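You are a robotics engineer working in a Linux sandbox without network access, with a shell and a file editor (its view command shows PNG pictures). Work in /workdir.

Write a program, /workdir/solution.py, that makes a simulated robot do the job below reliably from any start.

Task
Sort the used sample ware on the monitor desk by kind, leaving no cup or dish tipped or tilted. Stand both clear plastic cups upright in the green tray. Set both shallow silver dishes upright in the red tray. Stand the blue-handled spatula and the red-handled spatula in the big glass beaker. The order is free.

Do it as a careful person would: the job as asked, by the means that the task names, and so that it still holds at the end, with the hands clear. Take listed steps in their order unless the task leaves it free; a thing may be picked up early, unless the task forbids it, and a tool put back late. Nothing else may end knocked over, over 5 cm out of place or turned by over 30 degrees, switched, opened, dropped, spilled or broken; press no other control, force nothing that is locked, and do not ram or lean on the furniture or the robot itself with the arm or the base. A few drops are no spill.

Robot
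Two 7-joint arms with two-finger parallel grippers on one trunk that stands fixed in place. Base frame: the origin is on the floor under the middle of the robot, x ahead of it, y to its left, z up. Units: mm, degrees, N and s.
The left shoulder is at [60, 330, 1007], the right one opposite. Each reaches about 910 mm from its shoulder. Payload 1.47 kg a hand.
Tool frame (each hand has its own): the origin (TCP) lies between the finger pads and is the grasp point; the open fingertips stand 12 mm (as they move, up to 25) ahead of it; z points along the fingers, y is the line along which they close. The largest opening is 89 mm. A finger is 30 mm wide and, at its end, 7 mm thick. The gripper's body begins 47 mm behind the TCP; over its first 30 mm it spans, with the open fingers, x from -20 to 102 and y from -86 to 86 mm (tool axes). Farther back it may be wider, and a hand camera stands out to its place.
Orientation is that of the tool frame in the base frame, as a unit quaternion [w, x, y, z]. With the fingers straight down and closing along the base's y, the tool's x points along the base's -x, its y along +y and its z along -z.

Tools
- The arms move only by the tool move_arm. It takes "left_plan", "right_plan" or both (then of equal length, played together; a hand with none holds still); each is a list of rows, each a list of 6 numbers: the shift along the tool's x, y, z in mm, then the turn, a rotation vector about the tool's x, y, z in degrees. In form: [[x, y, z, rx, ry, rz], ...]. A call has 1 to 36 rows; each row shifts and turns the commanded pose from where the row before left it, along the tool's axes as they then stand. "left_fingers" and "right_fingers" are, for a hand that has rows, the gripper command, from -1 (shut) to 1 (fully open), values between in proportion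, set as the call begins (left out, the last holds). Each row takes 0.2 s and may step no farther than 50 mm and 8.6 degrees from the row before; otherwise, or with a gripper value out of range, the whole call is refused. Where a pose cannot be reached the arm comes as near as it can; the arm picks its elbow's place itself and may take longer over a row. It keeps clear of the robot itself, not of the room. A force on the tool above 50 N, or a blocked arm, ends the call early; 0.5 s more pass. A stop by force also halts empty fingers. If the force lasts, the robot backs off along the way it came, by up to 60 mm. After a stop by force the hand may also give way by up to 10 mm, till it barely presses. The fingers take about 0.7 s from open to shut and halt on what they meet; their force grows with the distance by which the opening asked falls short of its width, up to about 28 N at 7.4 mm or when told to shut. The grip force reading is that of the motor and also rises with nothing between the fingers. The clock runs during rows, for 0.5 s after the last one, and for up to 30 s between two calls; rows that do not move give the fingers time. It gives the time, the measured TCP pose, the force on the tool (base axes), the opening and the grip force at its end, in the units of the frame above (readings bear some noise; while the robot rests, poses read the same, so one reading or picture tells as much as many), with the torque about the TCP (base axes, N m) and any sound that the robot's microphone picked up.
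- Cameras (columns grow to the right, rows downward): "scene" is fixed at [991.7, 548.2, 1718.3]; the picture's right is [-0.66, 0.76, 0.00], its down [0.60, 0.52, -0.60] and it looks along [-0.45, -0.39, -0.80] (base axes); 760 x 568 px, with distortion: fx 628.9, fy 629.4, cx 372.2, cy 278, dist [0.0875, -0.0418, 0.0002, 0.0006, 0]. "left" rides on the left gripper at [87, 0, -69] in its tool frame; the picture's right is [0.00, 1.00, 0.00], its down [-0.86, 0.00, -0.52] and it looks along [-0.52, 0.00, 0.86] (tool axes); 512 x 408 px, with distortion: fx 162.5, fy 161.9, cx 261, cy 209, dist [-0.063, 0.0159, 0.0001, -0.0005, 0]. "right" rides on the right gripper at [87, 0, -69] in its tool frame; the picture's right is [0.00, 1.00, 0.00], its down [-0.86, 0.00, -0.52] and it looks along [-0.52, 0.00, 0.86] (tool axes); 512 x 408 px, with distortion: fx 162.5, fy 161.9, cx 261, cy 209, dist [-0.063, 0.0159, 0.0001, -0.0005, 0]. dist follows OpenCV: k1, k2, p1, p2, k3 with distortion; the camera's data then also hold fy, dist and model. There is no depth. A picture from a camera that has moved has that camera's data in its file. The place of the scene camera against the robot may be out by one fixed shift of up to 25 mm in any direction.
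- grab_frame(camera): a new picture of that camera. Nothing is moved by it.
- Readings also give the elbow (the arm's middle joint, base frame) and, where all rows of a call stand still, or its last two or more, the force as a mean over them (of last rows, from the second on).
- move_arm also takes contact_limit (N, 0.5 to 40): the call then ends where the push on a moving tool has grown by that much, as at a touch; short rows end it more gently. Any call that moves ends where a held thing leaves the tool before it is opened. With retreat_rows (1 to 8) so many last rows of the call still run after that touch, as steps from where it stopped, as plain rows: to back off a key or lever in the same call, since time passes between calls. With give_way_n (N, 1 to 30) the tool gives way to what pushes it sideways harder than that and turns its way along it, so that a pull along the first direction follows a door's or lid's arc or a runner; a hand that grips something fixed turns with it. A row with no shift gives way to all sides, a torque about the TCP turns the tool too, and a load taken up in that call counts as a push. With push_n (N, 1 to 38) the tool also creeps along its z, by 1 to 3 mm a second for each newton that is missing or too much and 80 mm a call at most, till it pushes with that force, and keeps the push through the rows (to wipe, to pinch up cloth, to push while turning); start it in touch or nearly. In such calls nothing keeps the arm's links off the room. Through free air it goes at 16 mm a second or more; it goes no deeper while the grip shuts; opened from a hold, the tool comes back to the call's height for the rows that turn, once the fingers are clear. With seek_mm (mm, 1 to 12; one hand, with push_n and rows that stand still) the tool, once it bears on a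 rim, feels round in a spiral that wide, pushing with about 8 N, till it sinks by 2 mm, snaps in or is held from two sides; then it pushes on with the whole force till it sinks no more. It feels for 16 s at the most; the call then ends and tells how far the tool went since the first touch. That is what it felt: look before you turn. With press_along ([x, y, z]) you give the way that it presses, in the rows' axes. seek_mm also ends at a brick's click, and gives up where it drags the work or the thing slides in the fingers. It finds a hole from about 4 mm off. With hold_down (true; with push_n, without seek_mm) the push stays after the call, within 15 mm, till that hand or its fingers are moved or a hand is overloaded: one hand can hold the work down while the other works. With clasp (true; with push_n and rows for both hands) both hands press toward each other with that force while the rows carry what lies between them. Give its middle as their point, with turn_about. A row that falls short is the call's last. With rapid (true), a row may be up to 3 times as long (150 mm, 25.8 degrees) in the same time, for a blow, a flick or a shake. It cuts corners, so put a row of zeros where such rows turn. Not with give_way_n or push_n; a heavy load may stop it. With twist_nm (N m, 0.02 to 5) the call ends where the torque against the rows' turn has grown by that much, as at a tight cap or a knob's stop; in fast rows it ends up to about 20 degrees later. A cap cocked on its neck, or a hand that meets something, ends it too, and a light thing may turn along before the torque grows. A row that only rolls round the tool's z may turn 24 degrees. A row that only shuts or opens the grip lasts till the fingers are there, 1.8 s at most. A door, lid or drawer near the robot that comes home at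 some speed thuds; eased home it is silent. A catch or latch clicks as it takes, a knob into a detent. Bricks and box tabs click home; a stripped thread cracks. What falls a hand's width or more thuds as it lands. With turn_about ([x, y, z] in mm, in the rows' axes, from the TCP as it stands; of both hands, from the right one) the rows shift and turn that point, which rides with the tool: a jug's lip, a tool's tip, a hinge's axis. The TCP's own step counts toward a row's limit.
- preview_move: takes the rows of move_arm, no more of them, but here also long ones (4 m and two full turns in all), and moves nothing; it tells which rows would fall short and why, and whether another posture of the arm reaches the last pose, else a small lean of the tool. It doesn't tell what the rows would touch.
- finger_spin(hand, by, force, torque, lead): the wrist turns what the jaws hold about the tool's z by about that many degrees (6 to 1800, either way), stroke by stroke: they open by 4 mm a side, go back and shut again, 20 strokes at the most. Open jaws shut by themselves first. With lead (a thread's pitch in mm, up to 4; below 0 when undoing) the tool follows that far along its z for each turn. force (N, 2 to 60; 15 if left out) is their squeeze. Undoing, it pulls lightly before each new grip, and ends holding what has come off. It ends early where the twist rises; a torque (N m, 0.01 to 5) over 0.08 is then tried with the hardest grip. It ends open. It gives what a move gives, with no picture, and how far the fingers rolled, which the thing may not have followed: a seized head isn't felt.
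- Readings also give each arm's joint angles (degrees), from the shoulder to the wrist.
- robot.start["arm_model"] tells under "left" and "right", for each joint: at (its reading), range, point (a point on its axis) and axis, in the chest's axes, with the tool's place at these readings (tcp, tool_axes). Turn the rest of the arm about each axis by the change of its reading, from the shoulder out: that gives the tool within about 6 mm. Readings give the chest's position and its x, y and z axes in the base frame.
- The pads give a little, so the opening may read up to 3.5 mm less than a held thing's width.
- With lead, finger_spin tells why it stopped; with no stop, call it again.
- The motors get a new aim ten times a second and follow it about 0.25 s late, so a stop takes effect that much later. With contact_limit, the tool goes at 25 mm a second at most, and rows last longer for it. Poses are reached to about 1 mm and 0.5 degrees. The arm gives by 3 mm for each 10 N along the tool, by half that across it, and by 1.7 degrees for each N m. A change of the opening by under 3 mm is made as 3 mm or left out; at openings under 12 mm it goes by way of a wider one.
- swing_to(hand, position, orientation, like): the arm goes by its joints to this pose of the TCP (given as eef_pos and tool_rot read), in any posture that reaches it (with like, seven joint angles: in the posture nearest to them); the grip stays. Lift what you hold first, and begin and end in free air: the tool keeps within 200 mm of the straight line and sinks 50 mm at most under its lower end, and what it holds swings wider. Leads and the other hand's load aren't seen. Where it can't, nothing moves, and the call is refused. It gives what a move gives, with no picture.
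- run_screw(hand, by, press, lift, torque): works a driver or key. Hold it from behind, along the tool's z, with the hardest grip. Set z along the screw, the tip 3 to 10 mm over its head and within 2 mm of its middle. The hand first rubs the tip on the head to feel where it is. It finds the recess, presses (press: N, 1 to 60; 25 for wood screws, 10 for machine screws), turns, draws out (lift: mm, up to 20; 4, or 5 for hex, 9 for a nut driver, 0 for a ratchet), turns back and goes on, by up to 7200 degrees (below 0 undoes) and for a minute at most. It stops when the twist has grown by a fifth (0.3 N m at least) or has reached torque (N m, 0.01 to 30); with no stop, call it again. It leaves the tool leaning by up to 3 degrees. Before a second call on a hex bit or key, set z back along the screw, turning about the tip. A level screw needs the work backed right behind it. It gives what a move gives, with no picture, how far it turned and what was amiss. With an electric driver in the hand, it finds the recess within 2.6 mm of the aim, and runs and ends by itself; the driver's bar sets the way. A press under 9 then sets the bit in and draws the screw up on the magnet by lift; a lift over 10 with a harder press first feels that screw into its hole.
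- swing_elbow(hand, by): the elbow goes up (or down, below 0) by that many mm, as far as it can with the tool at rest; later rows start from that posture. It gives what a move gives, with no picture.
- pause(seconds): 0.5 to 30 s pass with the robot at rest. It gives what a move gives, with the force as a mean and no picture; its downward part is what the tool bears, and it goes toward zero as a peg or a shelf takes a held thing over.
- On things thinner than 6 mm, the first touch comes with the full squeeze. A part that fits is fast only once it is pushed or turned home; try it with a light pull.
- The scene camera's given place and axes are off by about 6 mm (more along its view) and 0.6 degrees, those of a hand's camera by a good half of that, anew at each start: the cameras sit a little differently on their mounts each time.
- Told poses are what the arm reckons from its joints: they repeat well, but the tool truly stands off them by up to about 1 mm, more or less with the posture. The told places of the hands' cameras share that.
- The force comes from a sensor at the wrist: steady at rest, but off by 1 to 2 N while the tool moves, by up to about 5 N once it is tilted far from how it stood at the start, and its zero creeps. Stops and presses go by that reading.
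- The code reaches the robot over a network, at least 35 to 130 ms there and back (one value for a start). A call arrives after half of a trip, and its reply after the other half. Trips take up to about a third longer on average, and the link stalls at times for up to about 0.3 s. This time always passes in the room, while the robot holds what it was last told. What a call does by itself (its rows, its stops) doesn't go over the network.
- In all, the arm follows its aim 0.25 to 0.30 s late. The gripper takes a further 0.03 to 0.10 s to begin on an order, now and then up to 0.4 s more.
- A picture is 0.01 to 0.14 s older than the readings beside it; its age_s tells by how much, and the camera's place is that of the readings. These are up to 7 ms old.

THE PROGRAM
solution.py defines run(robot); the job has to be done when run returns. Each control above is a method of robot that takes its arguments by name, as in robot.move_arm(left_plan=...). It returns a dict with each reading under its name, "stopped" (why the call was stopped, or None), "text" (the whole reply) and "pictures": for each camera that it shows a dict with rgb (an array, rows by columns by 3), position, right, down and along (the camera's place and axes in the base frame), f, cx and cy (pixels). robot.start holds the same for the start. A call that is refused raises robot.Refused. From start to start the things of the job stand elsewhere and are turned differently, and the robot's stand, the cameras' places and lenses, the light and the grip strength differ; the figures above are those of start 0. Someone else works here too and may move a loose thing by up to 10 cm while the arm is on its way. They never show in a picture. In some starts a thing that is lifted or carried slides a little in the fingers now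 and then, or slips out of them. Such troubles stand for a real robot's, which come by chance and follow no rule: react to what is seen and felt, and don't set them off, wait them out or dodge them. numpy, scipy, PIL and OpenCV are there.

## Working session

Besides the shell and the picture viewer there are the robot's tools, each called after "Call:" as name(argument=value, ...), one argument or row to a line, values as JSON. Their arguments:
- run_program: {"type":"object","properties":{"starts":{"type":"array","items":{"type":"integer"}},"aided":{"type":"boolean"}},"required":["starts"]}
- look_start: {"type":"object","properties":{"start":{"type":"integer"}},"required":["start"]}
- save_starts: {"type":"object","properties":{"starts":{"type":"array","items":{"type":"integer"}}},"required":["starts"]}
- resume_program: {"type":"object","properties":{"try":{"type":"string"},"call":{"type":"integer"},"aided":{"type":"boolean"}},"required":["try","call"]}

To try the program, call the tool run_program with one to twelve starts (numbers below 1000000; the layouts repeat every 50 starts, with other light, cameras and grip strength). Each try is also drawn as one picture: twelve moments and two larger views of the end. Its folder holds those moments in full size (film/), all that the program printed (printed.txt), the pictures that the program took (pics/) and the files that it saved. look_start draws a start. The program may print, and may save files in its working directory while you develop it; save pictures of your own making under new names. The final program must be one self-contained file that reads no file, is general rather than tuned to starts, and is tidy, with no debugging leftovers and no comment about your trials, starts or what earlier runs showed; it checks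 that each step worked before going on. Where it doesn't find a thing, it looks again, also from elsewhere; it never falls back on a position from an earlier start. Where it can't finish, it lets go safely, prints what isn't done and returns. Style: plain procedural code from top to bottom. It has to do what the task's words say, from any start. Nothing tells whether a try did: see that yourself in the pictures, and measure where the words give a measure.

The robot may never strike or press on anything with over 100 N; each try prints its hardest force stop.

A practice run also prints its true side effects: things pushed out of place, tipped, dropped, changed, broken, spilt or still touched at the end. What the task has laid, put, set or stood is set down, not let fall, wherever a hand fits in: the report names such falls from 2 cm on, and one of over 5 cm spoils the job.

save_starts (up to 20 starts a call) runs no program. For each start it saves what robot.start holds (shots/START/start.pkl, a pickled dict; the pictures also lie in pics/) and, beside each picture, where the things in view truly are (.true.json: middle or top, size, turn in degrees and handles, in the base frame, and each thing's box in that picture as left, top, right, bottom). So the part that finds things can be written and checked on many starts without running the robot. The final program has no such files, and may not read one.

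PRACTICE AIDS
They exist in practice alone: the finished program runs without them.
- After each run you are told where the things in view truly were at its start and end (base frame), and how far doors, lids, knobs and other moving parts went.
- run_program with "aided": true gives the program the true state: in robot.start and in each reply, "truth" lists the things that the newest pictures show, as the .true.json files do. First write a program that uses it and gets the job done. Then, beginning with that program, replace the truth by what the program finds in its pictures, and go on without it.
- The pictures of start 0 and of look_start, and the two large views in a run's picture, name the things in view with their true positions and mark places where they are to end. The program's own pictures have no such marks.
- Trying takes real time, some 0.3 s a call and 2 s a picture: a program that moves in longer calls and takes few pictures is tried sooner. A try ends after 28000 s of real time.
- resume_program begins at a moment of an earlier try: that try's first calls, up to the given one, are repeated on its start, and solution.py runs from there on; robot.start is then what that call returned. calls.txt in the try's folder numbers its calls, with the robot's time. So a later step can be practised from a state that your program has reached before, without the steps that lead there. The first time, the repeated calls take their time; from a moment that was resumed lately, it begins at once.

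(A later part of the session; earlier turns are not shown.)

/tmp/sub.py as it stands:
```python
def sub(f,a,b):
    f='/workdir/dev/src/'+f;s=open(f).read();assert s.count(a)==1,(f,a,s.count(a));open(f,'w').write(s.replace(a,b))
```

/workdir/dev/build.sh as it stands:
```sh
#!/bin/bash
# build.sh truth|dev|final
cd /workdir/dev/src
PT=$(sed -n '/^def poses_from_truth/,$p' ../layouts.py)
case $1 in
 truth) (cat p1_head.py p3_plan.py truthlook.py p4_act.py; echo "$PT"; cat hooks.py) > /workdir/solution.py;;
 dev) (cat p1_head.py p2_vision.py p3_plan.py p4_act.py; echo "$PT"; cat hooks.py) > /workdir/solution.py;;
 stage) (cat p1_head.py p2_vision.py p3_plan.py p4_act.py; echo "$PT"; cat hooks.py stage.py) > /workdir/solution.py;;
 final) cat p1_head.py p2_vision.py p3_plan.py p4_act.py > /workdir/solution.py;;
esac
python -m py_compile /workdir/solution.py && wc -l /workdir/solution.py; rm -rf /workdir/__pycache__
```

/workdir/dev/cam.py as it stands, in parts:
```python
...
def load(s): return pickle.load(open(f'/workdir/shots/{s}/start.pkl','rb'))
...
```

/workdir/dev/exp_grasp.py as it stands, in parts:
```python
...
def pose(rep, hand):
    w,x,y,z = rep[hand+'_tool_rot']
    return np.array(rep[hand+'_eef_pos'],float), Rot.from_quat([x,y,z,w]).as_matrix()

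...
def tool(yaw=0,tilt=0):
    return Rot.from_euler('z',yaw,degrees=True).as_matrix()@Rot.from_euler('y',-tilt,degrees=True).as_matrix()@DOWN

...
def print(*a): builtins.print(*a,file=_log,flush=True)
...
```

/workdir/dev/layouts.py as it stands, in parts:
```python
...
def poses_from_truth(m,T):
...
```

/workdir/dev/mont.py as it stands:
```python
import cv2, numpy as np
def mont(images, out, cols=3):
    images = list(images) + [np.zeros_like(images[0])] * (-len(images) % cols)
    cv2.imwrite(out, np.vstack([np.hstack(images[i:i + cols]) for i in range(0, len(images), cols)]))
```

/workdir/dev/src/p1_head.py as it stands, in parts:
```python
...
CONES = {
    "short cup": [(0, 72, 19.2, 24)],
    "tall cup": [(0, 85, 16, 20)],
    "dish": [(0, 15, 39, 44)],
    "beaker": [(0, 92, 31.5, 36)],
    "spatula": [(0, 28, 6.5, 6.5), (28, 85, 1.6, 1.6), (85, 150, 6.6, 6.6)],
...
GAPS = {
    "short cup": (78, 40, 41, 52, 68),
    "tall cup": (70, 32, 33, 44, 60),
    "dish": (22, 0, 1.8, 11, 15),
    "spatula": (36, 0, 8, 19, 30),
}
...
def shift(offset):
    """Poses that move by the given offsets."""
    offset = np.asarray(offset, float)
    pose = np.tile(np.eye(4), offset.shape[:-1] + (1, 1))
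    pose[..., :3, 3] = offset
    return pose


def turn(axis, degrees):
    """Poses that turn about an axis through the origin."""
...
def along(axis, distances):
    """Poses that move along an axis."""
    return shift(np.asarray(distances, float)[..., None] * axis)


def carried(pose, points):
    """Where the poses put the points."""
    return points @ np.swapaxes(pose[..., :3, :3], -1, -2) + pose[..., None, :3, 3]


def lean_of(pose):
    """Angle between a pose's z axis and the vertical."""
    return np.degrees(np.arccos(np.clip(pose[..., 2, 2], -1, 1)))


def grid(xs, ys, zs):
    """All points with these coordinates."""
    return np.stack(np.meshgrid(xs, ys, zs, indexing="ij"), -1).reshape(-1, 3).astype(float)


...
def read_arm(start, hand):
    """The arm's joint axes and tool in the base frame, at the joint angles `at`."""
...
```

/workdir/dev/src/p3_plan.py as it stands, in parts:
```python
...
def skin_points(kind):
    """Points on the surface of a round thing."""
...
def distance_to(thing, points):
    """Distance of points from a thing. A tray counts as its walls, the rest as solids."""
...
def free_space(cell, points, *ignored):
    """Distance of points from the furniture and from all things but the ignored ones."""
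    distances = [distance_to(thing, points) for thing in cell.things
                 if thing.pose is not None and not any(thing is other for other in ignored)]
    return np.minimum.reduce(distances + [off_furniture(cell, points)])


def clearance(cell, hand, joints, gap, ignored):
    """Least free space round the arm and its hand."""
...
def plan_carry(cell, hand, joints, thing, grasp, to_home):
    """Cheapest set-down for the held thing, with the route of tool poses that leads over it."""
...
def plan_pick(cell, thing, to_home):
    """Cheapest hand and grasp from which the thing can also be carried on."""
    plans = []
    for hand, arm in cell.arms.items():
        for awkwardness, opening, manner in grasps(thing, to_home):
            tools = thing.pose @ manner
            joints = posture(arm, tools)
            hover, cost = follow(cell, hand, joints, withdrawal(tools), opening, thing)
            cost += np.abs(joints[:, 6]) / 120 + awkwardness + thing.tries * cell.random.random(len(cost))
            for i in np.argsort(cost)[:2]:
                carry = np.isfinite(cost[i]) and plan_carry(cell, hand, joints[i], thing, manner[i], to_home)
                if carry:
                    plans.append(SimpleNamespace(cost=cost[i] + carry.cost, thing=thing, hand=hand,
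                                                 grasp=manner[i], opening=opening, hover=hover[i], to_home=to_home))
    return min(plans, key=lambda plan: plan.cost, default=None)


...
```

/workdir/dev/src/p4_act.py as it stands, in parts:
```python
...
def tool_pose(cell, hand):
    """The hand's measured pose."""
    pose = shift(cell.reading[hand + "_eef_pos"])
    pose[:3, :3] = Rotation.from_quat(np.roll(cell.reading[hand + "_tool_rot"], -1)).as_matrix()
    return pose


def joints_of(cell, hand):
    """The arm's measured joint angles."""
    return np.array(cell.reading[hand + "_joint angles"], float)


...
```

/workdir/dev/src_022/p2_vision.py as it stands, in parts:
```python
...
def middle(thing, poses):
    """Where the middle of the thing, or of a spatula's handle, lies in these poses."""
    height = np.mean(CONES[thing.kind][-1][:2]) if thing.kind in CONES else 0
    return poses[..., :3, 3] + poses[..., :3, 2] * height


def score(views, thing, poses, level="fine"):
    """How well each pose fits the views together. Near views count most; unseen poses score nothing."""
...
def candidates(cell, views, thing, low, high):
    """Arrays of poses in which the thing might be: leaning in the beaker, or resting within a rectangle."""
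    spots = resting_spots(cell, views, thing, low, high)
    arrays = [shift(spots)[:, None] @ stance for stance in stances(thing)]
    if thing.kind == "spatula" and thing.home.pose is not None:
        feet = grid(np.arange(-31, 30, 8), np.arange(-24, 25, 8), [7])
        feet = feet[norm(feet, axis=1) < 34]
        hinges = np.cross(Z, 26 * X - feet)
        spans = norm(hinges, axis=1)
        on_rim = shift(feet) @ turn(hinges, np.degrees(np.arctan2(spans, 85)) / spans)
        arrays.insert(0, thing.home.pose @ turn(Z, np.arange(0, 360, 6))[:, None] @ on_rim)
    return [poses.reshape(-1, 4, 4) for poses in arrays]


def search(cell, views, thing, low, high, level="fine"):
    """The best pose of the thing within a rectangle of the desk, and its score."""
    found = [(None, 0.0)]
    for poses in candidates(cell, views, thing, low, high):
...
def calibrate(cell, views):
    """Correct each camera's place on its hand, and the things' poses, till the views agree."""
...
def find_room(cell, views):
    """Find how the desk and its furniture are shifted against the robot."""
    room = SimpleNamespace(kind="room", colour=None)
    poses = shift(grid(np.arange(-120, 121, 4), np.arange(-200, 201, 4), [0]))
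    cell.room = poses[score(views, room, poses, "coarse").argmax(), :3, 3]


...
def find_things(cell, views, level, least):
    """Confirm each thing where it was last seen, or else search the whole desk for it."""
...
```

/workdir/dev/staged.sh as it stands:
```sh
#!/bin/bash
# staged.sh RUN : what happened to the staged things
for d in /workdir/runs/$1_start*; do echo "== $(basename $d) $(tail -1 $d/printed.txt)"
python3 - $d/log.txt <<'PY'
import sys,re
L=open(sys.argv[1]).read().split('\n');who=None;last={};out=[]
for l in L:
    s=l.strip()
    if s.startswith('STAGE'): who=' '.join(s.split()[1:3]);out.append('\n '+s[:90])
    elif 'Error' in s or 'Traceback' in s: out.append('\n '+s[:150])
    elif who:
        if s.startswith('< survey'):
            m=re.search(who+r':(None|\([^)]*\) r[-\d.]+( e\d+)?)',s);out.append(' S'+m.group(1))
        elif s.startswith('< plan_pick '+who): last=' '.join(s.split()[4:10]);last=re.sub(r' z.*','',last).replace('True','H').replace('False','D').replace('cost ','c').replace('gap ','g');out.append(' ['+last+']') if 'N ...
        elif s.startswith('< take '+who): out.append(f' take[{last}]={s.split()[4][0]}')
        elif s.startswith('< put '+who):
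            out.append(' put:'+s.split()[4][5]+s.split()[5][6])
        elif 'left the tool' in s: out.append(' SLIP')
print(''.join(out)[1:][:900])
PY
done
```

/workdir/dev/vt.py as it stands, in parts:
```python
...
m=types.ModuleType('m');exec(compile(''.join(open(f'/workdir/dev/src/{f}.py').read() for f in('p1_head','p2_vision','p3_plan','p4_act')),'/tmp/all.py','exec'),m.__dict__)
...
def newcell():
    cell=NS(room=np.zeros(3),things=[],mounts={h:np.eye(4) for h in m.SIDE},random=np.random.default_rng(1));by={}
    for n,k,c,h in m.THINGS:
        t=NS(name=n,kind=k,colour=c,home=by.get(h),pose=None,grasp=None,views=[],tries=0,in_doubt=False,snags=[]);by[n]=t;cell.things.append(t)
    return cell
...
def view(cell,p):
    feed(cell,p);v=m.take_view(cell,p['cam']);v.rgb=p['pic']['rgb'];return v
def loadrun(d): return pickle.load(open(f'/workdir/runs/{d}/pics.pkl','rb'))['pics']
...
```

```bash
cd /workdir && dev/staged.sh 027; awk '/STAGE (short|tall)/{f=1} f' runs/027_start132/log.txt | grep -v "pic [0-9]* [a-z]* $" | grep -v "swin .*gap [0-9.]*  $" | sed 's/red tray:.*beaker/beaker/; s/first dish.*//' | cut -c1-230 | head -48
```

```text
== 027_start130 All the ware is sorted.
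 STAGE tall cup tight [651.3 425.7 803. ] h236 up 50 room 8 n 140 S(593,398,803 l87) r0.51 e1 take[H left c13.3 g70]=T put:TF
 STAGE red spatula  [660.9 393.9 791. ] h215 up 50 room 40 n 1 S(660,395,791 l90) r0.76 e1 take[D left c25.9 g24]=T put:FF S(479,56,791 l90) r0.73 e0 take[H left c17.0 g36]=T put:TF S(711,325,896 l27) r0.62 e3
== 027_start131 Not done: short cup
 STAGE short cup tight [536.7 283.4 809.6] h275 up 8 room 3 n 104 SNone
 STAGE blue spatula tight [ 734.8 -102.7  791. ] h138 up 35 room 8 n 18 S(738,-102,791 l90) r0.72 e3 take[D right c23.5 g24]=T put:FF S(480,-52,791 l90) r0.67 e1 take[H right c22.8 g36]=T put:TF S(705,5,890 l34) r0.62 e1
== 027_start132 Not done: tall cup, short cup
 STAGE short cup tight [548.7 553.8 806.6] h229 up 20 room 11 n 7 S(535,531,807 l86) r0.46 e3 SLIP S(536,531,807 l86) r0.46 e3
 STAGE blue spatula tight [550.5 157.2 791. ] h49 up 50 room 13 n 1 S(549,153,791 l90) r0.67 e1 take[H left c22.6 g36]=T put:TF S(661,174,893 l30) r0.62 e2 S(661,174,893 l30) r0.63 e2
== 027_start133 All the ware is sorted.
 STAGE short cup tight [629.6 348.4 806.6] h193 up 35 room 7 n 65 S(663,300,807 l86) r0.62 e1
 STAGE red spatula tight [707.5 296.1 791. ] h240 up 50 room 7 n 31 SLIP S(599,-26,791 l90) r0.78 e1 SLIP S(599,-27,791 l90) r0.76 e2 take[H left c21.7 g36]=T put:TF S(705,248,892 l31) r0.55 e2 S(705,248,892 l31) r0.55 e2 S(705,248,892 l31) r0.55 e2
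STAGE short cup tight [548.7 553.8 806.6] h229 up 20 room 11 n 7
#58 t129 move l [672, 89, 995]  gap 43.6  cup(672,88,971 y-117 t0)
#59 t133 swin l [536, 540, 1000] [20, -14, -38, 138, -93, 30, -74] gap 43.6  cup(549,554,988 y147 t62)
#60 t136 move l [537, 540, 850] [21, 13, -40, 136, -127, 24, -24] gap 43.6  cup(550,554,838 y147 t63)
#61 t137 move l [537, 540, 850]  gap 68.0  cup(538,531,806 y139 t87)
#62 t139 move l [476, 472, 911]  gap 68.0  
> survey 
< survey  green tray:(610,418,785 l0) r0.96 e1 beaker:(634,193,831 l0) r0.72 e1 tall cup:(584,451,830 l0) r0.56 e1 short cup:(535,531,807 l86) r0.46 e3 
< plan_pick short cup True left cost 31.6 gap 78 z [ 45.8  53.8 -70.7] x [45.8 53.8 70.7] (1s)
< plan_pick short cup False left cost 28.8 gap 78 z [-22.2 -26.  -94. ] x [ 60.9  71.5 -34.2] (3s)
< plan_pick 
< plan_pick second dish True right cost 8.0 gap 22 z [  8.9  33.  -94. ] x [ 96.6 -25.9   0. ] (3s)
> take second dish
 #93 t218 move r [691, -213, 918]  gap 21.6  
 #94 t219 move r [691, -213, 918]  gap 21.6  
    ~ second dish   (712,-130,792 l0) r0.64 e2
 #96 t221 move r [694, -192, 857]  gap 21.6  
    ~ second dish   (712,-130,792 l0) r0.54 e2
 #98 t223 move r [696, -190, 854]  gap 21.6  
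 #99 t225 move r [699, -178, 815]  gap 21.6  
    ~ second dish   (712,-131,792 l0) r0.58 e2
 #101 t227 move r [699, -178, 815]  gap 5.5  dish(712,-133,793 y-92 t1)
< take second dish True (1s)
> put second dish
 #102 t229 move r [698, -178, 862]  gap 5.5  dish(711,-133,841 y-92 t1)
 > carry right second dish True
  #104 t232 move r [650, -211, 864] [15, 33, -12, 91, 31, 62, -21] gap 0.0 STOP 7 (right hand): the held thing left the tool; the commanded pose is no F[0.4, 0.1, -0.1] dish(677,-148,793 y-75 t0)
 < carry right second dish True None (1s)
 #105 t233 move r [650, -211, 863]  gap 14.8  
 #106 t235 move r [655, -249, 967]  gap 14.8  
< put second dish home=False doubt=True (1s)
> survey 
< survey  green tray:(610,418,785 l0) r0.96 e1 beaker:(634,193,831 l0) r0.72 e1 tall cup:(584,450,830 l0) r0.56 e0 short cup:(536,531,807 l86) r0.46 e3 
< plan_pick short cup True left cost 32.2 gap 78 z [ 46.4  53.3 -70.7] x [46.4 53.3 70.7] (1s)
< plan_pick short cup False left cost 28.8 gap 78 z [-22.5 -25.8 -94. ] x [ 61.7  70.9 -34.2] (3s)
< plan_pick 
< plan_pick second dish True right cost 9.0 gap 22 z [  8.9  33.  -94. ] x [ 96.6 -25.9   0. ] (3s)
> take second dish
 #137 t300 move r [656, -228, 918]  gap 22.1  
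 #138 t301 move r [658, -229, 918]  gap 22.1  
    ~ second dish   (679,-147,792 l0) r0.62 e2
 #140 t303 move r [662, -209, 857]  gap 22.1  
    ~ second dish   (679,-147,792 l0) r0.50 e2
 #142 t305 move r [663, -208, 854]  gap 22.1  
 #143 t308 move r [666, -195, 815]  gap 22.1  
    ~ second dish   (679,-148,792 l0) r0.57 e2
 #145 t310 move r [666, -195, 815]  gap 7.2  dish(677,-150,793 y-76 t1)
< take second dish True (2s)
```

```bash
cd /workdir && awk '/> take short cup/{n++} n>=2' runs/027_start132/log.txt | grep -v "pic [0-9]* [a-z]* $" | grep -v "swin .*gap [0-9.]*  $" | sed 's/red tray:.*beaker/beaker/; s/first dish.*//' | cut -c1-260 | head -36
```

```text
> take short cup
 #307 t664 move l [560, 560, 918]  gap 78.0  
 #308 t665 move l [560, 560, 918]  gap 78.0  
    ~ short cup   (536,530,807 l86) r0.36 e2
 #310 t667 move l [546, 542, 856]  gap 78.0  
    ~ short cup   (537,529,807 l86) r0.41 e2
 #312 t669 move l [546, 540, 854]  gap 78.0  
 #313 t671 move l [537, 530, 814]  gap 78.0  
    ~ short cup   (537,529,807 l86) r0.45 e2
 #315 t678 move l [538, 529, 816]  gap 44.9  tall(578,452,831 y78 t0) cup(534,526,812 y137 t90) green(602,420,796 y140 t0)
< take short cup True (2s)
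> put short cup
 #316 t680 move l [537, 529, 862]  gap 45.1  tall(581,450,862 y78 t14) cup(533,526,859 y138 t90) green(598,423,819 y141 t14)
    ~ green tray DOUBT  (609,418,785 l0) r-0.09 e15
    ~ tall cup DOUBT  (584,450,830 l0) r-0.00 e31
 > carry left short cup False
  #318 t687 move l [477, 158, 848] [70, 28, -50, 111, 14, 70, -32] gap 42.0  heard: thud, thud, thud, thud tall(273,44,27 y-164 t100) cup(473,161,848 y43 t93) green(379,122,757 y47 t34)
  #319 pic 104 left tall(273,44,19 y168 t90)
     ~ green tray DOUBT  (609,418,785 l0) r-0.17 e372
     ~ tall cup DOUBT  (584,450,830 l0) r-0.03 e959
  #320 t690 move l [518, 50, 844]  gap 42.0  tall(273,42,18 y162 t88) cup(515,54,844 y19 t91) green(398,74,783 y15 t17)
     ~ green tray DOUBT  (609,418,785 l0) r-0.07 e402
     ~ tall cup DOUBT  (584,450,830 l0) r0.00 e961
 < carry left short cup False [529.2  16.2 804.2] (1s)
 > set_down left short cup
  #322 t691 move l [518, 49, 844]  gap 42.0  
  #323 t692 move l [516, 49, 830] [68, 41, -40, 92, 13, 71, -45] gap 42.0 STOP 6 (left hand): the force on the tool changed by as much as was asked;  F[-0.9, 0.8, 0.7] cup(514,53,829 y21 t86) green(391,71,792 y15 t5)
 < set_down left short cup True (0s)
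 #324 t694 move l [516, 49, 830]  gap 67.6  cup(521,63,806 y22 t87) green(390,69,779 y13 t20)
 #325 t696 move l [528, 13, 933]  gap 67.6  heard: thud green(431,-1,538 y2 t40)
    ~ green tray DOUBT  (609,418,785 l0) r-0.07
    ~ tall cup DOUBT  (584,450,830 l0) r0.00 e961
    ~ short cup  MOVED 14 (522,63,807 l86) r0.56 e1
    ~ blue spatula DOUBT  (661,174,893 l30) r-0.12 e2
< put short cup home=False doubt=False (6s)
> survey 
```

```bash
cd /workdir && grep -o "cup([^)]*)" runs/027_start131/log.txt | tail -4 | tr '\n' ' '; cat > /tmp/v1.py <<'EOF'
import sys;sys.path.insert(0,'/workdir/dev')
from vt import *
P=loadrun('027_start131');idx=[i for i,p in enumerate(P) if p['tag'].startswith('survey') and p['cam']=='left']
print(idx)
idx=[i for i in idx if i>12][:6]
mont([cv2.resize((255*(P[i]['pic']['rgb'][:330,:,::-1]/255)**0.7).astype(np.uint8),None,fx=1,fy=1) for i in idx[:3]],'/tmp/m4.png',3)
EOF
python3 /tmp/v1.py
```

```text
cup(561,110,970 y-97 t0) cup(536,286,979 y176 t65) cup(537,288,830 y175 t65) cup(535,296,824 y171 t57) [0, 1, 2, 3, 19, 20, 21, 22, 23, 30, 31, 32, 33, 34, 66, 67, 68, 69, 70, 77, 78, 79, 80, 81, 95, 96, 97, 98, 99, 106, 107, 108, 109, 110, 124, 125, 126, 127, 128, 135, 136, 137, 138, 139]
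```

View /tmp/m4.png

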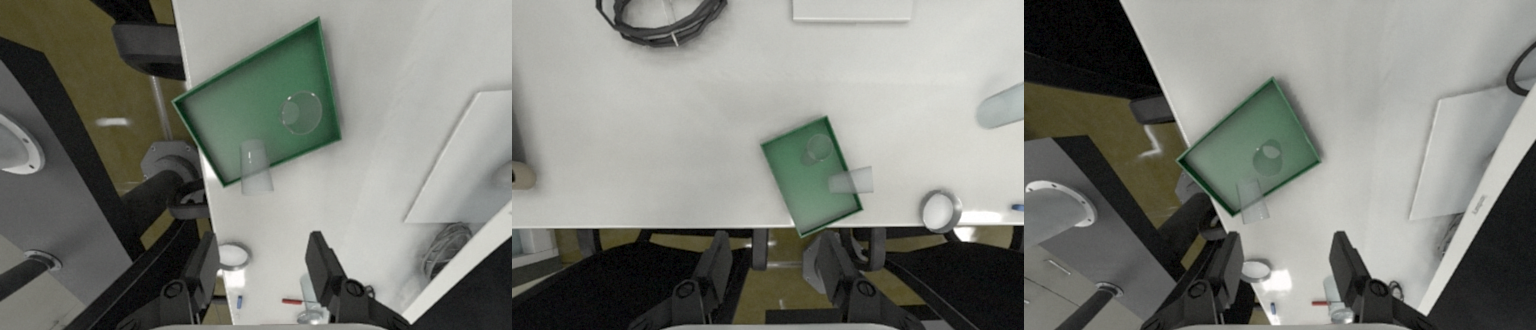

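```bash
cd /workdir && python3 - <<'EOF'
exec(open('/tmp/sub.py').read())
sub('p2_vision.py','''    """Arrays of poses in which the thing might be: leaning in the beaker, or resting within a rectangle."""
''','''    """Arrays of poses in which the thing might be: in the beaker, resting within a rectangle, or propped on a tray."""
''')
sub('p2_vision.py','''        arrays.insert(0, thing.home.pose @ turn(Z, np.arange(0, 360, 6))[:, None] @ on_rim)
''','''        arrays.insert(0, thing.home.pose @ turn(Z, np.arange(0, 360, 6))[:, None] @ on_rim)
    if "cup" in thing.kind and thing.pose is None and thing.home.pose is not None:
        walls = spots[distance_to(thing.home, spots + 5 * Z) < 1.5]
        leans = np.arange(36, 76, 6)
        on_wall = along(X, -20 * np.tan(np.radians(leans + 3))) @ turn(Y, leans) @ along(X, -CONES[thing.kind][0][2])
        arrays.append(shift(walls)[:, None, None] @ turn(Z, np.arange(0, 360, 12))[:, None] @ on_wall)
''')
sub('p3_plan.py','''            cost += np.abs(joints[:, 6]) / 120 + awkwardness''','''            for gap in np.linspace(opening, GAPS[thing.kind][2] + 3, 4)[1:]:
                cost[clearance(cell, hand, joints, gap, thing) < -1] = np.inf
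            cost += np.abs(joints[:, 6]) / 120 + awkwardness''')
sub('p3_plan.py','''    """Cheapest hand and grasp from which the thing can also be carried on."""''','''    """Cheapest hand and grasp that catches nothing else as it closes, and from which the thing can be carried on."""''')
EOF
cat > /tmp/v2.py <<'EOF'
import sys;sys.path.insert(0,'/workdir/dev')
from vt import *
def seeded(P,upto):
    "cell as the program would know it: first survey, then true poses"
    cell=newcell();first=[p for p in P[:8]];V=[view(cell,p) for p in first]
    m.find_room(cell,V);m.find_things(cell,V,'coarse',m.SEEN);m.calibrate(cell,V);m.find_things(cell,V,'fine',m.SEEN)
    return cell
P=loadrun('027_start131');cell=seeded(P,19)
tall,short=cell.things[3:5];tall.pose=m.shift([585,368,788]);short.pose=None
V=[view(cell,p) for p in P[19:30]];t0=time.process_time();m.find_things(cell,V,'fine',m.SEEN)
for t in (tall,short): print(t.name,None if t.pose is None else (m.middle(t,t.pose),m.lean_of(t.pose),m.score(V,t,t.pose[None])))
print(time.process_time()-t0)
S=pickle.load(open('/workdir/runs/027_start131/pics.pkl','rb'))['start'];cell.arms={h:m.read_arm(S,h) for h in m.SIDE};short.tries=1
for h in (True,False):
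    p=m.plan_pick(cell,short,h);print(p and (p.hand,p.cost,p.opening,(short.pose@p.grasp)[:3,2]*100))
EOF
export OMP_NUM_THREADS=1 OPENBLAS_NUM_THREADS=1; cd dev; (python3 /tmp/v2.py; timeout 400 python3 fallen3.py x 1 $(cat /tmp/hard.txt) > /tmp/h1.txt) & timeout 500 python3 fallen3.py x 0 $(cat /tmp/hard.txt) > /tmp/h0.txt; wait; cat /tmp/h0.txt /tmp/h1.txt | grep -c DONE;  grep -h STUCK /tmp/h0.txt /tmp/h1.txt| cut -c1-130
```

```text
tall cup (array([586. , 368. , 830.5]), np.float64(0.0), array([0.5]))
short cup (array([534.7, 293.4, 821.7]), np.float64(54.00000000000001), array([0.4]))
79.91574771399999
('left', np.float64(8.16980922159143), 78, array([ -4.9,  87.6, -48. ]))
('left', np.float64(6.565414316439541), 78, array([ -1.8,  86.1, -50.9]))
21
15/21 blue spatula [470. 263. 791.] h53  near beaker 0 STUCK 2s
3/16 red spatula [711. 203. 791.] h-115  near beaker 9 STUCK 2s
```

```bash
cd /workdir && dev/build.sh stage
```

```text
1319 /workdir/solution.py
```

Call:
run_program(
  starts=[131,132,134,135,136,137],
  aided=true,
)

```text
start 131: the program ran to its end; ended at 688 s after 333 calls; force stops 0; side effects: none; picture: runs/028_start131/film.png
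truly, at the start (base frame, mm): tall sample cup middle [575.0, -61.0, 828.0], turned -22.0 degrees; passed tray top [544.0, 360.0, 788.0], turned 23.0 degrees; sample cup middle [561.0, 110.0, 821.0], turned -97.0 degrees; weighing dish middle [473.0, 75.0, 793.0], turned -88.0 degrees; rejected tray top [639.0, -364.0, 788.0], turned 179.0 degrees; weighing dish middle [710.0, -230.0, 793.0], turned -90.0 degrees; lab spatula middle [473.0, -170.0, 791.0], turned -98.0 degrees; mixing beaker middle [682.0, -20.0, 831.0], turned 118.0 degrees; lab spatula middle [681.0, -135.0, 791.0], turned -11.0 degrees; passed tray middle [544.0, 360.0, 796.0], turned 23.0 degrees
truly, at the end (base frame, mm): tall sample cup middle [582.0, 366.0, 831.0], turned -136.0 degrees; passed tray top [544.0, 360.0, 788.0], turned 23.0 degrees; sample cup middle [507.0, 348.0, 824.0], turned -97.0 degrees; weighing dish middle [592.0, -378.0, 795.0], turned -133.0 degrees; rejected tray top [639.0, -364.0, 788.0], turned 179.0 degrees; weighing dish middle [684.0, -376.0, 795.0], turned -74.0 degrees; lab spatula middle [690.0, -12.0, 854.0], turned -151.0 degrees; mixing beaker middle [682.0, -20.0, 831.0], turned 118.0 degrees; lab spatula middle [675.0, -10.0, 857.0], turned -98.0 degrees; passed tray middle [544.0, 360.0, 796.0], turned 23.0 degrees
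truly, parts that move: die plug knob slides from 0 (shut) to 35 (open) mm: 0 at the start, 0 to 0 on the way, 0 at the end; computer power button slides from 0 (shut) to 4 (open) mm: -0 at the start, -0 to -0 on the way, -0 at the end; melt flow tester start button slides from 0 (shut) to 4 (open) mm: -0 at the start, -0 to -0 on the way, -0 at the end; melt flow tester heat button slides from 0 (shut) to 4 (open) mm: -0 at the start, -0 to -0 on the way, -0 at the end; near chair seat turns from 0 (shut) to 360 (open) degrees: -0 at the start, -0 to -0 on the way, -0 at the end
All the ware is sorted.

start 132: the program ran to its end; ended at 918 s after 456 calls; force stops 0; side effects: none; picture: runs/028_start132/film.png
truly, at the start (base frame, mm): tall sample cup middle [651.0, -34.0, 828.0], turned 79.0 degrees; passed tray top [609.0, 418.0, 788.0], turned 142.0 degrees; sample cup middle [672.0, 88.0, 821.0], turned -116.0 degrees; weighing dish middle [490.0, 179.0, 793.0], turned 177.0 degrees; rejected tray top [528.0, -385.0, 788.0], turned 175.0 degrees; weighing dish middle [710.0, -130.0, 793.0], turned -90.0 degrees; lab spatula middle [476.0, 12.0, 791.0], turned -100.0 degrees; mixing beaker middle [633.0, 193.0, 831.0], turned 73.0 degrees; lab spatula middle [571.0, 15.0, 791.0], turned 95.0 degrees
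truly, at the end (base frame, mm): tall sample cup middle [584.0, 450.0, 831.0], turned 80.0 degrees; passed tray top [610.0, 419.0, 788.0], turned 143.0 degrees; sample cup middle [658.0, 401.0, 824.0], turned -25.0 degrees; weighing dish middle [575.0, -397.0, 795.0], turned 41.0 degrees; rejected tray top [528.0, -385.0, 788.0], turned 175.0 degrees; weighing dish middle [484.0, -397.0, 795.0], turned 26.0 degrees; lab spatula middle [646.0, 190.0, 856.0], turned 136.0 degrees; mixing beaker middle [633.0, 193.0, 831.0], turned 73.0 degrees; lab spatula middle [634.0, 182.0, 855.0], turned 123.0 degrees; melt flow tester start button middle [569.0, -692.0, 847.0], slid to -0.0 (shut 0.0, open 4.0); rejected tray middle [528.0, -385.0, 796.0], turned 175.0 degrees; melt flow tester heat button middle [569.0, -726.0, 847.0], slid to -0.0 (shut 0.0, open 4.0); melt flow tester purge button middle [569.0, -760.0, 847.0], slid to -0.0 (shut 0.0, open 4.0)
truly, parts that move: die plug knob slides from 0 (shut) to 35 (open) mm: 0 at the start, 0 to 0 on the way, 0 at the end; melt flow tester start button slides from 0 (shut) to 4 (open) mm: -0 at the start, -0 to -0 on the way, -0 at the end; melt flow tester heat button slides from 0 (shut) to 4 (open) mm: -0 at the start, -0 to -0 on the way, -0 at the end; melt flow tester purge button slides from 0 (shut) to 4 (open) mm: -0 at the start, -0 to -0 on the way, -0 at the end; computer power button slides from 0 (shut) to 4 (open) mm: -0 at the start, -0 to -0 on the way, -0 at the end; melt flow tester cut button slides from 0 (shut) to 4 (open) mm: -0 at the start, -0 to -0 on the way, -0 at the end; melt flow tester power switch turns from 0 (shut) to 24 (open) degrees: -0 at the start, -0 to -0 on the way, -0 at the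 end; near chair seat turns from 0 (shut) to 360 (open) degrees: -0 at the start, -0 to -0 on the way, -0 at the end
All the ware is sorted.

start 134: the program ran to its end; ended at 713 s after 367 calls; force stops 0; side effects: none; picture: runs/028_start134/film.png
truly, at the start (base frame, mm): tall sample cup middle [609.0, 3.0, 828.0], turned 178.0 degrees; passed tray top [589.0, 538.0, 788.0], turned 113.0 degrees; sample cup middle [652.0, 98.0, 821.0], turned -11.0 degrees; weighing dish middle [520.0, 150.0, 793.0], turned -90.0 degrees; rejected tray top [611.0, -304.0, 788.0], turned 78.0 degrees; weighing dish middle [710.0, -130.0, 793.0], turned -90.0 degrees; lab spatula middle [510.0, 54.0, 791.0], turned 177.0 degrees; mixing beaker middle [766.0, 373.0, 831.0], turned -138.0 degrees; lab spatula middle [530.0, -50.0, 791.0], turned 0.0 degrees
truly, at the end (base frame, mm): tall sample cup middle [583.0, 580.0, 831.0], turned -167.0 degrees; passed tray top [591.0, 538.0, 788.0], turned 113.0 degrees; sample cup middle [603.0, 505.0, 824.0], turned 43.0 degrees; weighing dish middle [628.0, -260.0, 795.0], turned -179.0 degrees; rejected tray top [611.0, -304.0, 788.0], turned 78.0 degrees; weighing dish middle [618.0, -351.0, 795.0], turned -136.0 degrees; lab spatula middle [774.0, 380.0, 854.0], turned -121.0 degrees; mixing beaker middle [766.0, 373.0, 831.0], turned -138.0 degrees; lab spatula middle [759.0, 386.0, 858.0], turned -120.0 degrees; die plug knob middle [713.0, -644.0, 1052.0], slid to 0.0 (shut 0.0, open 35.0); melt flow tester start button middle [569.0, -692.0, 847.0], slid to -0.0 (shut 0.0, open 4.0); melt flow tester heat button middle [569.0, -726.0, 847.0], slid to -0.0 (shut 0.0, open 4.0); passed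 tray middle [591.0, 538.0, 796.0], turned 113.0 degrees; melt flow tester purge button middle [569.0, -760.0, 847.0], slid to -0.0 (shut 0.0, open 4.0)
truly, parts that move: die plug knob slides from 0 (shut) to 35 (open) mm: 0 at the start, 0 to 0 on the way, 0 at the end; melt flow tester start button slides from 0 (shut) to 4 (open) mm: -0 at the start, -0 to -0 on the way, -0 at the end; melt flow tester heat button slides from 0 (shut) to 4 (open) mm: -0 at the start, -0 to -0 on the way, -0 at the end; melt flow tester purge button slides from 0 (shut) to 4 (open) mm: -0 at the start, -0 to -0 on the way, -0 at the end; computer power button slides from 0 (shut) to 4 (open) mm: -0 at the start, -0 to -0 on the way, -0 at the end; melt flow tester cut button slides from 0 (shut) to 4 (open) mm: -0 at the start, -0 to -0 on the way, -0 at the end; melt flow tester power switch turns from 0 (shut) to 24 (open) degrees: -0 at the start, -0 to -0 on the way, -0 at the end; near chair seat turns from 0 (shut) to 360 (open) degrees: -0 at the start, -0 to -0 on the way, -0 at the end
All the ware is sorted.

start 135: the program ran to its end; ended at 907 s after 444 calls; force stops 0; side effects: beaker tipped; beaker was pushed out of place; picture: runs/028_start135/film.png
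truly, at the start (base frame, mm): tall sample cup middle [645.0, -31.0, 828.0], turned 127.0 degrees; passed tray top [563.0, 483.0, 788.0], turned -22.0 degrees; sample cup middle [635.0, 72.0, 821.0], turned 163.0 degrees; weighing dish middle [520.0, 150.0, 793.0], turned -90.0 degrees; rejected tray top [659.0, -361.0, 788.0], turned -3.0 degrees; weighing dish middle [710.0, -130.0, 793.0], turned -90.0 degrees; lab spatula middle [583.0, 106.0, 791.0], turned -91.0 degrees; mixing beaker middle [699.0, 328.0, 831.0], turned -1.0 degrees; lab spatula middle [485.0, -33.0, 791.0], turned 85.0 degrees; passed tray middle [563.0, 483.0, 796.0], turned -22.0 degrees
truly, at the end (base frame, mm): tall sample cup middle [600.0, 476.0, 831.0], turned 128.0 degrees; passed tray top [563.0, 483.0, 788.0], turned -22.0 degrees; sample cup middle [503.0, 477.0, 824.0], turned -2.0 degrees; weighing dish middle [612.0, -376.0, 795.0], turned 44.0 degrees; rejected tray top [659.0, -361.0, 788.0], turned -3.0 degrees; weighing dish middle [703.0, -376.0, 795.0], turned -74.0 degrees; lab spatula middle [587.0, 176.0, 791.0], turned 58.0 degrees; mixing beaker middle [657.0, 271.0, 819.0], turned -34.0 degrees; lab spatula middle [623.0, 50.0, 791.0], turned -28.0 degrees; die plug knob middle [713.0, -644.0, 1052.0], slid to 0.0 (shut 0.0, open 35.0); melt flow tester start button middle [569.0, -692.0, 847.0], slid to -0.0 (shut 0.0, open 4.0); passed tray middle [563.0, 483.0, 796.0], turned -22.0 degrees; melt flow tester heat button middle [569.0, -726.0, 847.0], slid to -0.0 (shut 0.0, open 4.0); melt flow tester purge button middle [569.0, -760.0, 847.0], slid to -0.0 (shut 0.0, open 4.0)
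truly, parts that move: die plug knob slides from 0 (shut) to 35 (open) mm: 0 at the start, 0 to 0 on the way, 0 at the end; melt flow tester start button slides from 0 (shut) to 4 (open) mm: -0 at the start, -0 to -0 on the way, -0 at the end; melt flow tester heat button slides from 0 (shut) to 4 (open) mm: -0 at the start, -0 to -0 on the way, -0 at the end; melt flow tester purge button slides from 0 (shut) to 4 (open) mm: -0 at the start, -0 to -0 on the way, -0 at the end; computer power button slides from 0 (shut) to 4 (open) mm: -0 at the start, -0 to -0 on the way, -0 at the end; melt flow tester cut button slides from 0 (shut) to 4 (open) mm: -0 at the start, -0 to -0 on the way, -0 at the end; near chair seat turns from 0 (shut) to 360 (open) degrees: -0 at the start, -0 to -0 on the way, -0 at the end; melt flow tester power switch turns from 0 (shut) to 24 (open) degrees: -0 at the start, -0 to -0 on the way, -0 at the end
Not done: red spatula, blue spatula

start 136: the program ran to its end; ended at 680 s after 352 calls; force stops 0; side effects: none; picture: runs/028_start136/film.png
truly, at the start (base frame, mm): tall sample cup middle [653.0, 41.0, 828.0], turned -66.0 degrees; passed tray top [586.0, 464.0, 788.0], turned 48.0 degrees; sample cup middle [582.0, 68.0, 821.0], turned 90.0 degrees; weighing dish middle [520.0, 150.0, 793.0], turned -90.0 degrees; rejected tray top [623.0, -305.0, 788.0], turned -23.0 degrees; weighing dish middle [710.0, -130.0, 793.0], turned -90.0 degrees; lab spatula middle [517.0, -8.0, 791.0], turned -24.0 degrees; mixing beaker middle [769.0, 304.0, 831.0], turned 177.0 degrees; lab spatula middle [524.0, -114.0, 791.0], turned -36.0 degrees; rejected tray middle [623.0, -305.0, 796.0], turned -23.0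 degrees; computer power button middle [827.0, 85.0, 914.0], slid to -0.0 (shut 0.0, open 4.0)
truly, at the end (base frame, mm): tall sample cup middle [618.0, 487.0, 831.0], turned -50.0 degrees; passed tray top [586.0, 464.0, 788.0], turned 48.0 degrees; sample cup middle [568.0, 416.0, 824.0], turned -71.0 degrees; weighing dish middle [587.0, -275.0, 795.0], turned -76.0 degrees; rejected tray top [623.0, -305.0, 788.0], turned -23.0 degrees; weighing dish middle [672.0, -310.0, 795.0], turned -118.0 degrees; lab spatula middle [779.0, 309.0, 855.0], turned -131.0 degrees; mixing beaker middle [769.0, 304.0, 831.0], turned 177.0 degrees; lab spatula middle [767.0, 317.0, 857.0], turned -121.0 degrees; die plug knob middle [713.0, -644.0, 1052.0], slid to 0.0 (shut 0.0, open 35.0); melt flow tester start button middle [569.0, -692.0, 847.0], slid to -0.0 (shut 0.0, open 4.0); melt flow tester heat button middle [569.0, -726.0, 847.0], slid to -0.0 (shut 0.0, open 4.0); passed tray middle [586.0, 464.0, 796.0], turned 48.0 degrees; melt flow tester purge button middle [569.0, -760.0, 847.0], slid to -0.0 (shut 0.0, open 4.0)
truly, parts that move: computer power button slides from 0 (shut) to 4 (open) mm: -0 at the start, -0 to -0 on the way, -0 at the end; die plug knob slides from 0 (shut) to 35 (open) mm: 0 at the start, 0 to 0 on the way, 0 at the end; melt flow tester start button slides from 0 (shut) to 4 (open) mm: -0 at the start, -0 to -0 on the way, -0 at the end; melt flow tester heat button slides from 0 (shut) to 4 (open) mm: -0 at the start, -0 to -0 on the way, -0 at the end; melt flow tester purge button slides from 0 (shut) to 4 (open) mm: -0 at the start, -0 to -0 on the way, -0 at the end; melt flow tester cut button slides from 0 (shut) to 4 (open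) mm: -0 at the start, -0 to -0 on the way, -0 at the end; melt flow tester power switch turns from 0 (shut) to 24 (open) degrees: -0 at the start, -0 to -0 on the way, -0 at the end; near chair seat turns from 0 (shut) to 360 (open) degrees: -0 at the start, -0 to -0 on the way, -0 at the end
All the ware is sorted.

start 137: the program ran to its end; ended at 869 s after 431 calls; force stops 0; side effects: none; picture: runs/028_start137/film.png
truly, at the start (base frame, mm): tall sample cup middle [661.0, -12.0, 828.0], turned -79.0 degrees; passed tray top [536.0, 550.0, 788.0], turned 176.0 degrees; sample cup middle [645.0, 166.0, 821.0], turned -117.0 degrees; weighing dish middle [520.0, 150.0, 793.0], turned -90.0 degrees; rejected tray top [641.0, -332.0, 788.0], turned -53.0 degrees; weighing dish middle [710.0, -130.0, 793.0], turned -90.0 degrees; lab spatula middle [564.0, 58.0, 791.0], turned 169.0 degrees; mixing beaker middle [564.0, 266.0, 831.0], turned 144.0 degrees; lab spatula middle [499.0, -151.0, 791.0], turned -151.0 degrees
truly, at the end (base frame, mm): tall sample cup middle [575.0, 558.0, 831.0], turned -64.0 degrees; passed tray top [536.0, 550.0, 788.0], turned 176.0 degrees; sample cup middle [487.0, 576.0, 824.0], turned -128.0 degrees; weighing dish middle [627.0, -289.0, 795.0], turned -165.0 degrees; rejected tray top [641.0, -332.0, 788.0], turned -53.0 degrees; weighing dish middle [659.0, -376.0, 795.0], turned -120.0 degrees; lab spatula middle [572.0, 274.0, 856.0], turned -98.0 degrees; mixing beaker middle [564.0, 266.0, 831.0], turned 144.0 degrees; lab spatula middle [559.0, 277.0, 855.0], turned -90.0 degrees; passed tray middle [536.0, 550.0, 796.0], turned 176.0 degrees; melt flow tester start button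 middle [569.0, -692.0, 847.0], slid to -0.0 (shut 0.0, open 4.0); melt flow tester heat button middle [569.0, -726.0, 847.0], slid to -0.0 (shut 0.0, open 4.0); melt flow tester purge button middle [569.0, -760.0, 847.0], slid to -0.0 (shut 0.0, open 4.0)
truly, parts that move: die plug knob slides from 0 (shut) to 35 (open) mm: 0 at the start, 0 to 0 on the way, 0 at the end; melt flow tester start button slides from 0 (shut) to 4 (open) mm: -0 at the start, -0 to -0 on the way, -0 at the end; melt flow tester heat button slides from 0 (shut) to 4 (open) mm: -0 at the start, -0 to -0 on the way, -0 at the end; melt flow tester purge button slides from 0 (shut) to 4 (open) mm: -0 at the start, -0 to -0 on the way, -0 at the end; computer power button slides from 0 (shut) to 4 (open) mm: -0 at the start, -0 to -0 on the way, -0 at the end; melt flow tester cut button slides from 0 (shut) to 4 (open) mm: -0 at the start, -0 to -0 on the way, -0 at the end; melt flow tester power switch turns from 0 (shut) to 24 (open) degrees: -0 at the start, -0 to -0 on the way, -0 at the end; near chair seat turns from 0 (shut) to 360 (open) degrees: -0 at the start, -0 to -0 on the way, -0 at the end
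All the ware is sorted.
```

```bash
cd /workdir && dev/staged.sh 028 | cut -c1-330; n=$(grep -n "beaker([^)]* t[1-9][0-9]*)" runs/028_start135/log.txt | head -1 | cut -d: -f1); sed -n "$((n-24)),$((n+4))p" runs/028_start135/log.txt | grep -v "pic [0-9]* [a-z]* $" | sed 's/red tray:.*beaker/beaker/; s/tall cup:.*red spat/red spat/' | cut -c1-230
```

```text
== 028_start131 All the ware is sorted.
 STAGE tall cup tight [530.  389.2 806. ] h215 up 8 room 11 n 16 S(541,379,806 l87) r0.39 e1 take[H left c9.4 g70]=T put:TF
 STAGE red spatula tight [738.7  43.6 791. ] h221 up 50 room 4 n 730 S(738,48,791 l90) r0.70 e1 take[D left c36.5 g24]=T put:FF S(480,-45,791 l90) r0.72 e2 take[H right c18.4 g36]=T put:TF S(679,12,892 l31) r0.49 e2
== 028_start132 All the ware is sorted.
 STAGE short cup tight [548.7 553.8 806.6] h229 up 35 room 11 n 7 S(529,520,807 l86) r0.46 e2 SLIP S(529,520,807 l86) r0.46 e3
 STAGE blue spatula tight [550.5 157.6 791. ] h49 up 50 room 13 n 1 S(547,153,791 l90) r0.68 e1 take[H left c22.8 g36]=T put:TF S(662,175,892 l31) r0.57 e1 S(662,175,892 l31) r0.59 e0 S(662,174,892 l31) r0.57 e0 S(661,175,892 l31) r0.58 e0
== 028_start134 All the ware is sorted.
 STAGE short cup tight [570.2 508.9 809.6] h103 up 50 room 12 n 41 S(537,545,810 l86) r0.43 e3
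 STAGE red spatula  [692.9 358.2 791. ] h281 up 50 room 3 n 0 S(696,367,796 l99) r0.75 e15 take[D left c23.8 g24]=T put:FF S(479,37,791 l90) r0.75 e2 take[H left c17.9 g36]=T put:TF S(784,403,890 l34) r0.44 e3 S(785,402,890 l34) r0.42 e3
== 028_start135 Not done: red spatula, blue spatula
 STAGE short cup tight [633.5 528.2 809.6] h251 up 50 room 4 n 4 S(621,473,814 l72) r0.28 e111 S(621,584,807 l86) r0.38 e2
 STAGE red spatula tight [682.7 404.1 791. ] h152 up 35 room 7 n 14 S(683,405,791 l90) r0.74 e3 S(683,405,791 l90) r0.73 e3 take[D left c39.4 g24]=T put:FF S(585,71,791 l90) r0.76 e1
== 028_start136 All the ware is sorted.
 STAGE short cup tight [605.8 378.2 806.6] h149 up 50 room 5 n 29 S(682,344,807 l86) r0.54 e1 S(683,344,807 l86) r0.54 e1
 STAGE red spatula  [697.4 271.3 791. ] h42 up 8 room 14 n 28 SLIP S(665,151,791 l90) r0.73 e2 take[H left c16.2 g36]=T put:TF S(776,337,898 l26) r0.55 e5 S(777,337,898 l26) r0.58 e5
== 028_start137 All the ware is sorted.
 STAGE short cup tight [687.1 602.1 806.6] h129 up 20 room 7 n 79 S(674,613,807 l86) r0.38 e2
 STAGE blue spatula tight [624.4 229.6 791. ] h179 up 35 room 10 n 638 S(626,231,791 l90) r0.70 e2 take[D left c22.4 g24]=T put:FF S(480,51,791 l90) r0.69 e0 take[H right c18.3 g36]=T put:TF S(575,296,892 l31) r0.55 e1 S(575,297,892 l31) r0.53 e1
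    ~ short cup  MOVED 79 (504,480,824 l0) r0.50 e3
< put short cup home=True doubt=False (2s)
< plan_pick red spatula True None (1s)
< plan_pick red spatula False left cost 39.4 gap 24 z [-10.1 -18.2 -97.8] x [ 87.5 -48.4   0. ] (2s)
> take red spatula
 #368 t782 swin l [572, 456, 924] [14, 28, -28, 89, -2, 81, -56] gap 67.6  
 #369 t784 swin l [697, 431, 921] [7, 54, -43, 52, 40, 94, -55] gap 67.6  
 #370 t785 move l [697, 430, 921]  gap 24.4  
 #371 t786 move l [697, 431, 921]  gap 24.4  
    ~ red spatula  MOVED 4 (685,405,791 l90) r0.65 e1
 #373 t788 move l [691, 418, 859]  gap 24.4  
    ~ red spatula   (685,405,791 l90) r0.66 e1
 #375 t790 move l [691, 417, 855]  gap 24.4  
 #376 t792 move l [687, 409, 814]  gap 24.4  
 #378 t794 move l [688, 409, 814]  gap 14.8  spat(723,385,791 y-28 t4)
< take red spatula True (1s)
> put red spatula
 #379 t795 move l [687, 409, 861]  gap 14.4  spat(723,385,838 y-28 t6)
 > carry left red spatula False
  #381 t802 move l [574, 209, 928] [51, 23, -50, 102, 30, 71, -37] gap 14.4  spat(587,176,791 y58 t180) beaker(657,272,819 y-34 t88) spat(610,184,905 y-28 t6)
  #382 pic 130 left beaker(660,270,819 y-34 t88)
     ~ beaker DOUBT  (700,328,831 l0) r0.09 e72
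  #383 t805 move l [586, 74, 927]  gap 14.4  spat(621,49,904 y-28 t6)
```

```bash
cd /workdir && cat > /tmp/v3.py <<'EOF'
import sys;sys.path.insert(0,'/workdir/dev')
from vt import *
D=pickle.load(open('/workdir/runs/028_start135/pics.pkl','rb'));P=D['pics']
mont([(255*(P[i]['pic']['rgb'][:330,:,::-1]/255)**0.7).astype(np.uint8) for i in (126,129,130)],'/tmp/m4.png',3)
cell=newcell();cell.arms={h:m.read_arm(D['start'],h) for h in m.SIDE}
T,_=poses_from_truth(m,P[126]['truth']+P[125]['truth']+P[128]['truth'])
g,r,b,tall,short,d1,d2,red,blue=cell.things
g.pose=m.shift([563,483,785])@m.turn(m.Z,-22);b.pose=m.shift([700,328,785]);tall.pose=m.shift([600,476,788]);short.pose=m.shift([503,477,788])
for q in T['spatula']: print('spat',q[:3,3],q[:3,2]*100)
red.pose=min(T['spatula'],key=lambda q:abs(q[2,2]));blue.pose=max(T['spatula'],key=lambda q:abs(q[2,2]))
cell.reading=P[128]['rep'];grasp=np.linalg.inv(red.pose)@m.tool_pose(cell,'left')
cell.reading=P[129]['rep'];tool=m.tool_pose(cell,'left');red.pose=tool@np.linalg.inv(grasp)
c=m.plan_carry(cell,'left',m.joints_of(cell,'left'),red,grasp,False);R=np.r_[[tool],c.route]
print(R[[0,1,9,10,-1],:3,3],c.cost)
spine=m.grid([0],[0],np.arange(0,151,3));pts=m.carried(R@np.linalg.inv(grasp),spine);sk=m.carried(R@np.linalg.inv(grasp),m.skin_points('spatula'))
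print('coarse',m.free_space(cell,sk,red).min(1))
for o in (b,blue): print(o.name,np.array([m.distance_to(o,np.linspace(a,z,12)).min() for a,z in zip(pts,pts[1:])]))
EOF
python3 /tmp/v3.py
```

```text
spat [678.2 304.  791.8] [34.4 44.1 82.9]
spat [789.2 348.8 791. ] [-88.3  46.9   0. ]
[[686.8 409.3 860.9]
 [686.4 409.2 927.5]
 [577.1 233.9 927.5]
 [573.8 208.8 927.6]
 [585.3  75.1 927.6]] 11.867828059715466
coarse [ 21.4   5.    4.6  21.3  21.5  24.8  40.1  61.3  84.6 108.5 130.7 142.3 141.2 138.4 134.4 129.9]
beaker [ 23.2  27.9  27.9  27.9  27.9  29.5  44.8  66.4  89.5 112.7 135.8 158.5 181.  203.2 225.2]
blue spatula [  6.   -6.1   1.2  23.5  45.5  67.3  89.7 113.  131.5 150.7 170.4 189.7 208.8 228.3 248. ]
```

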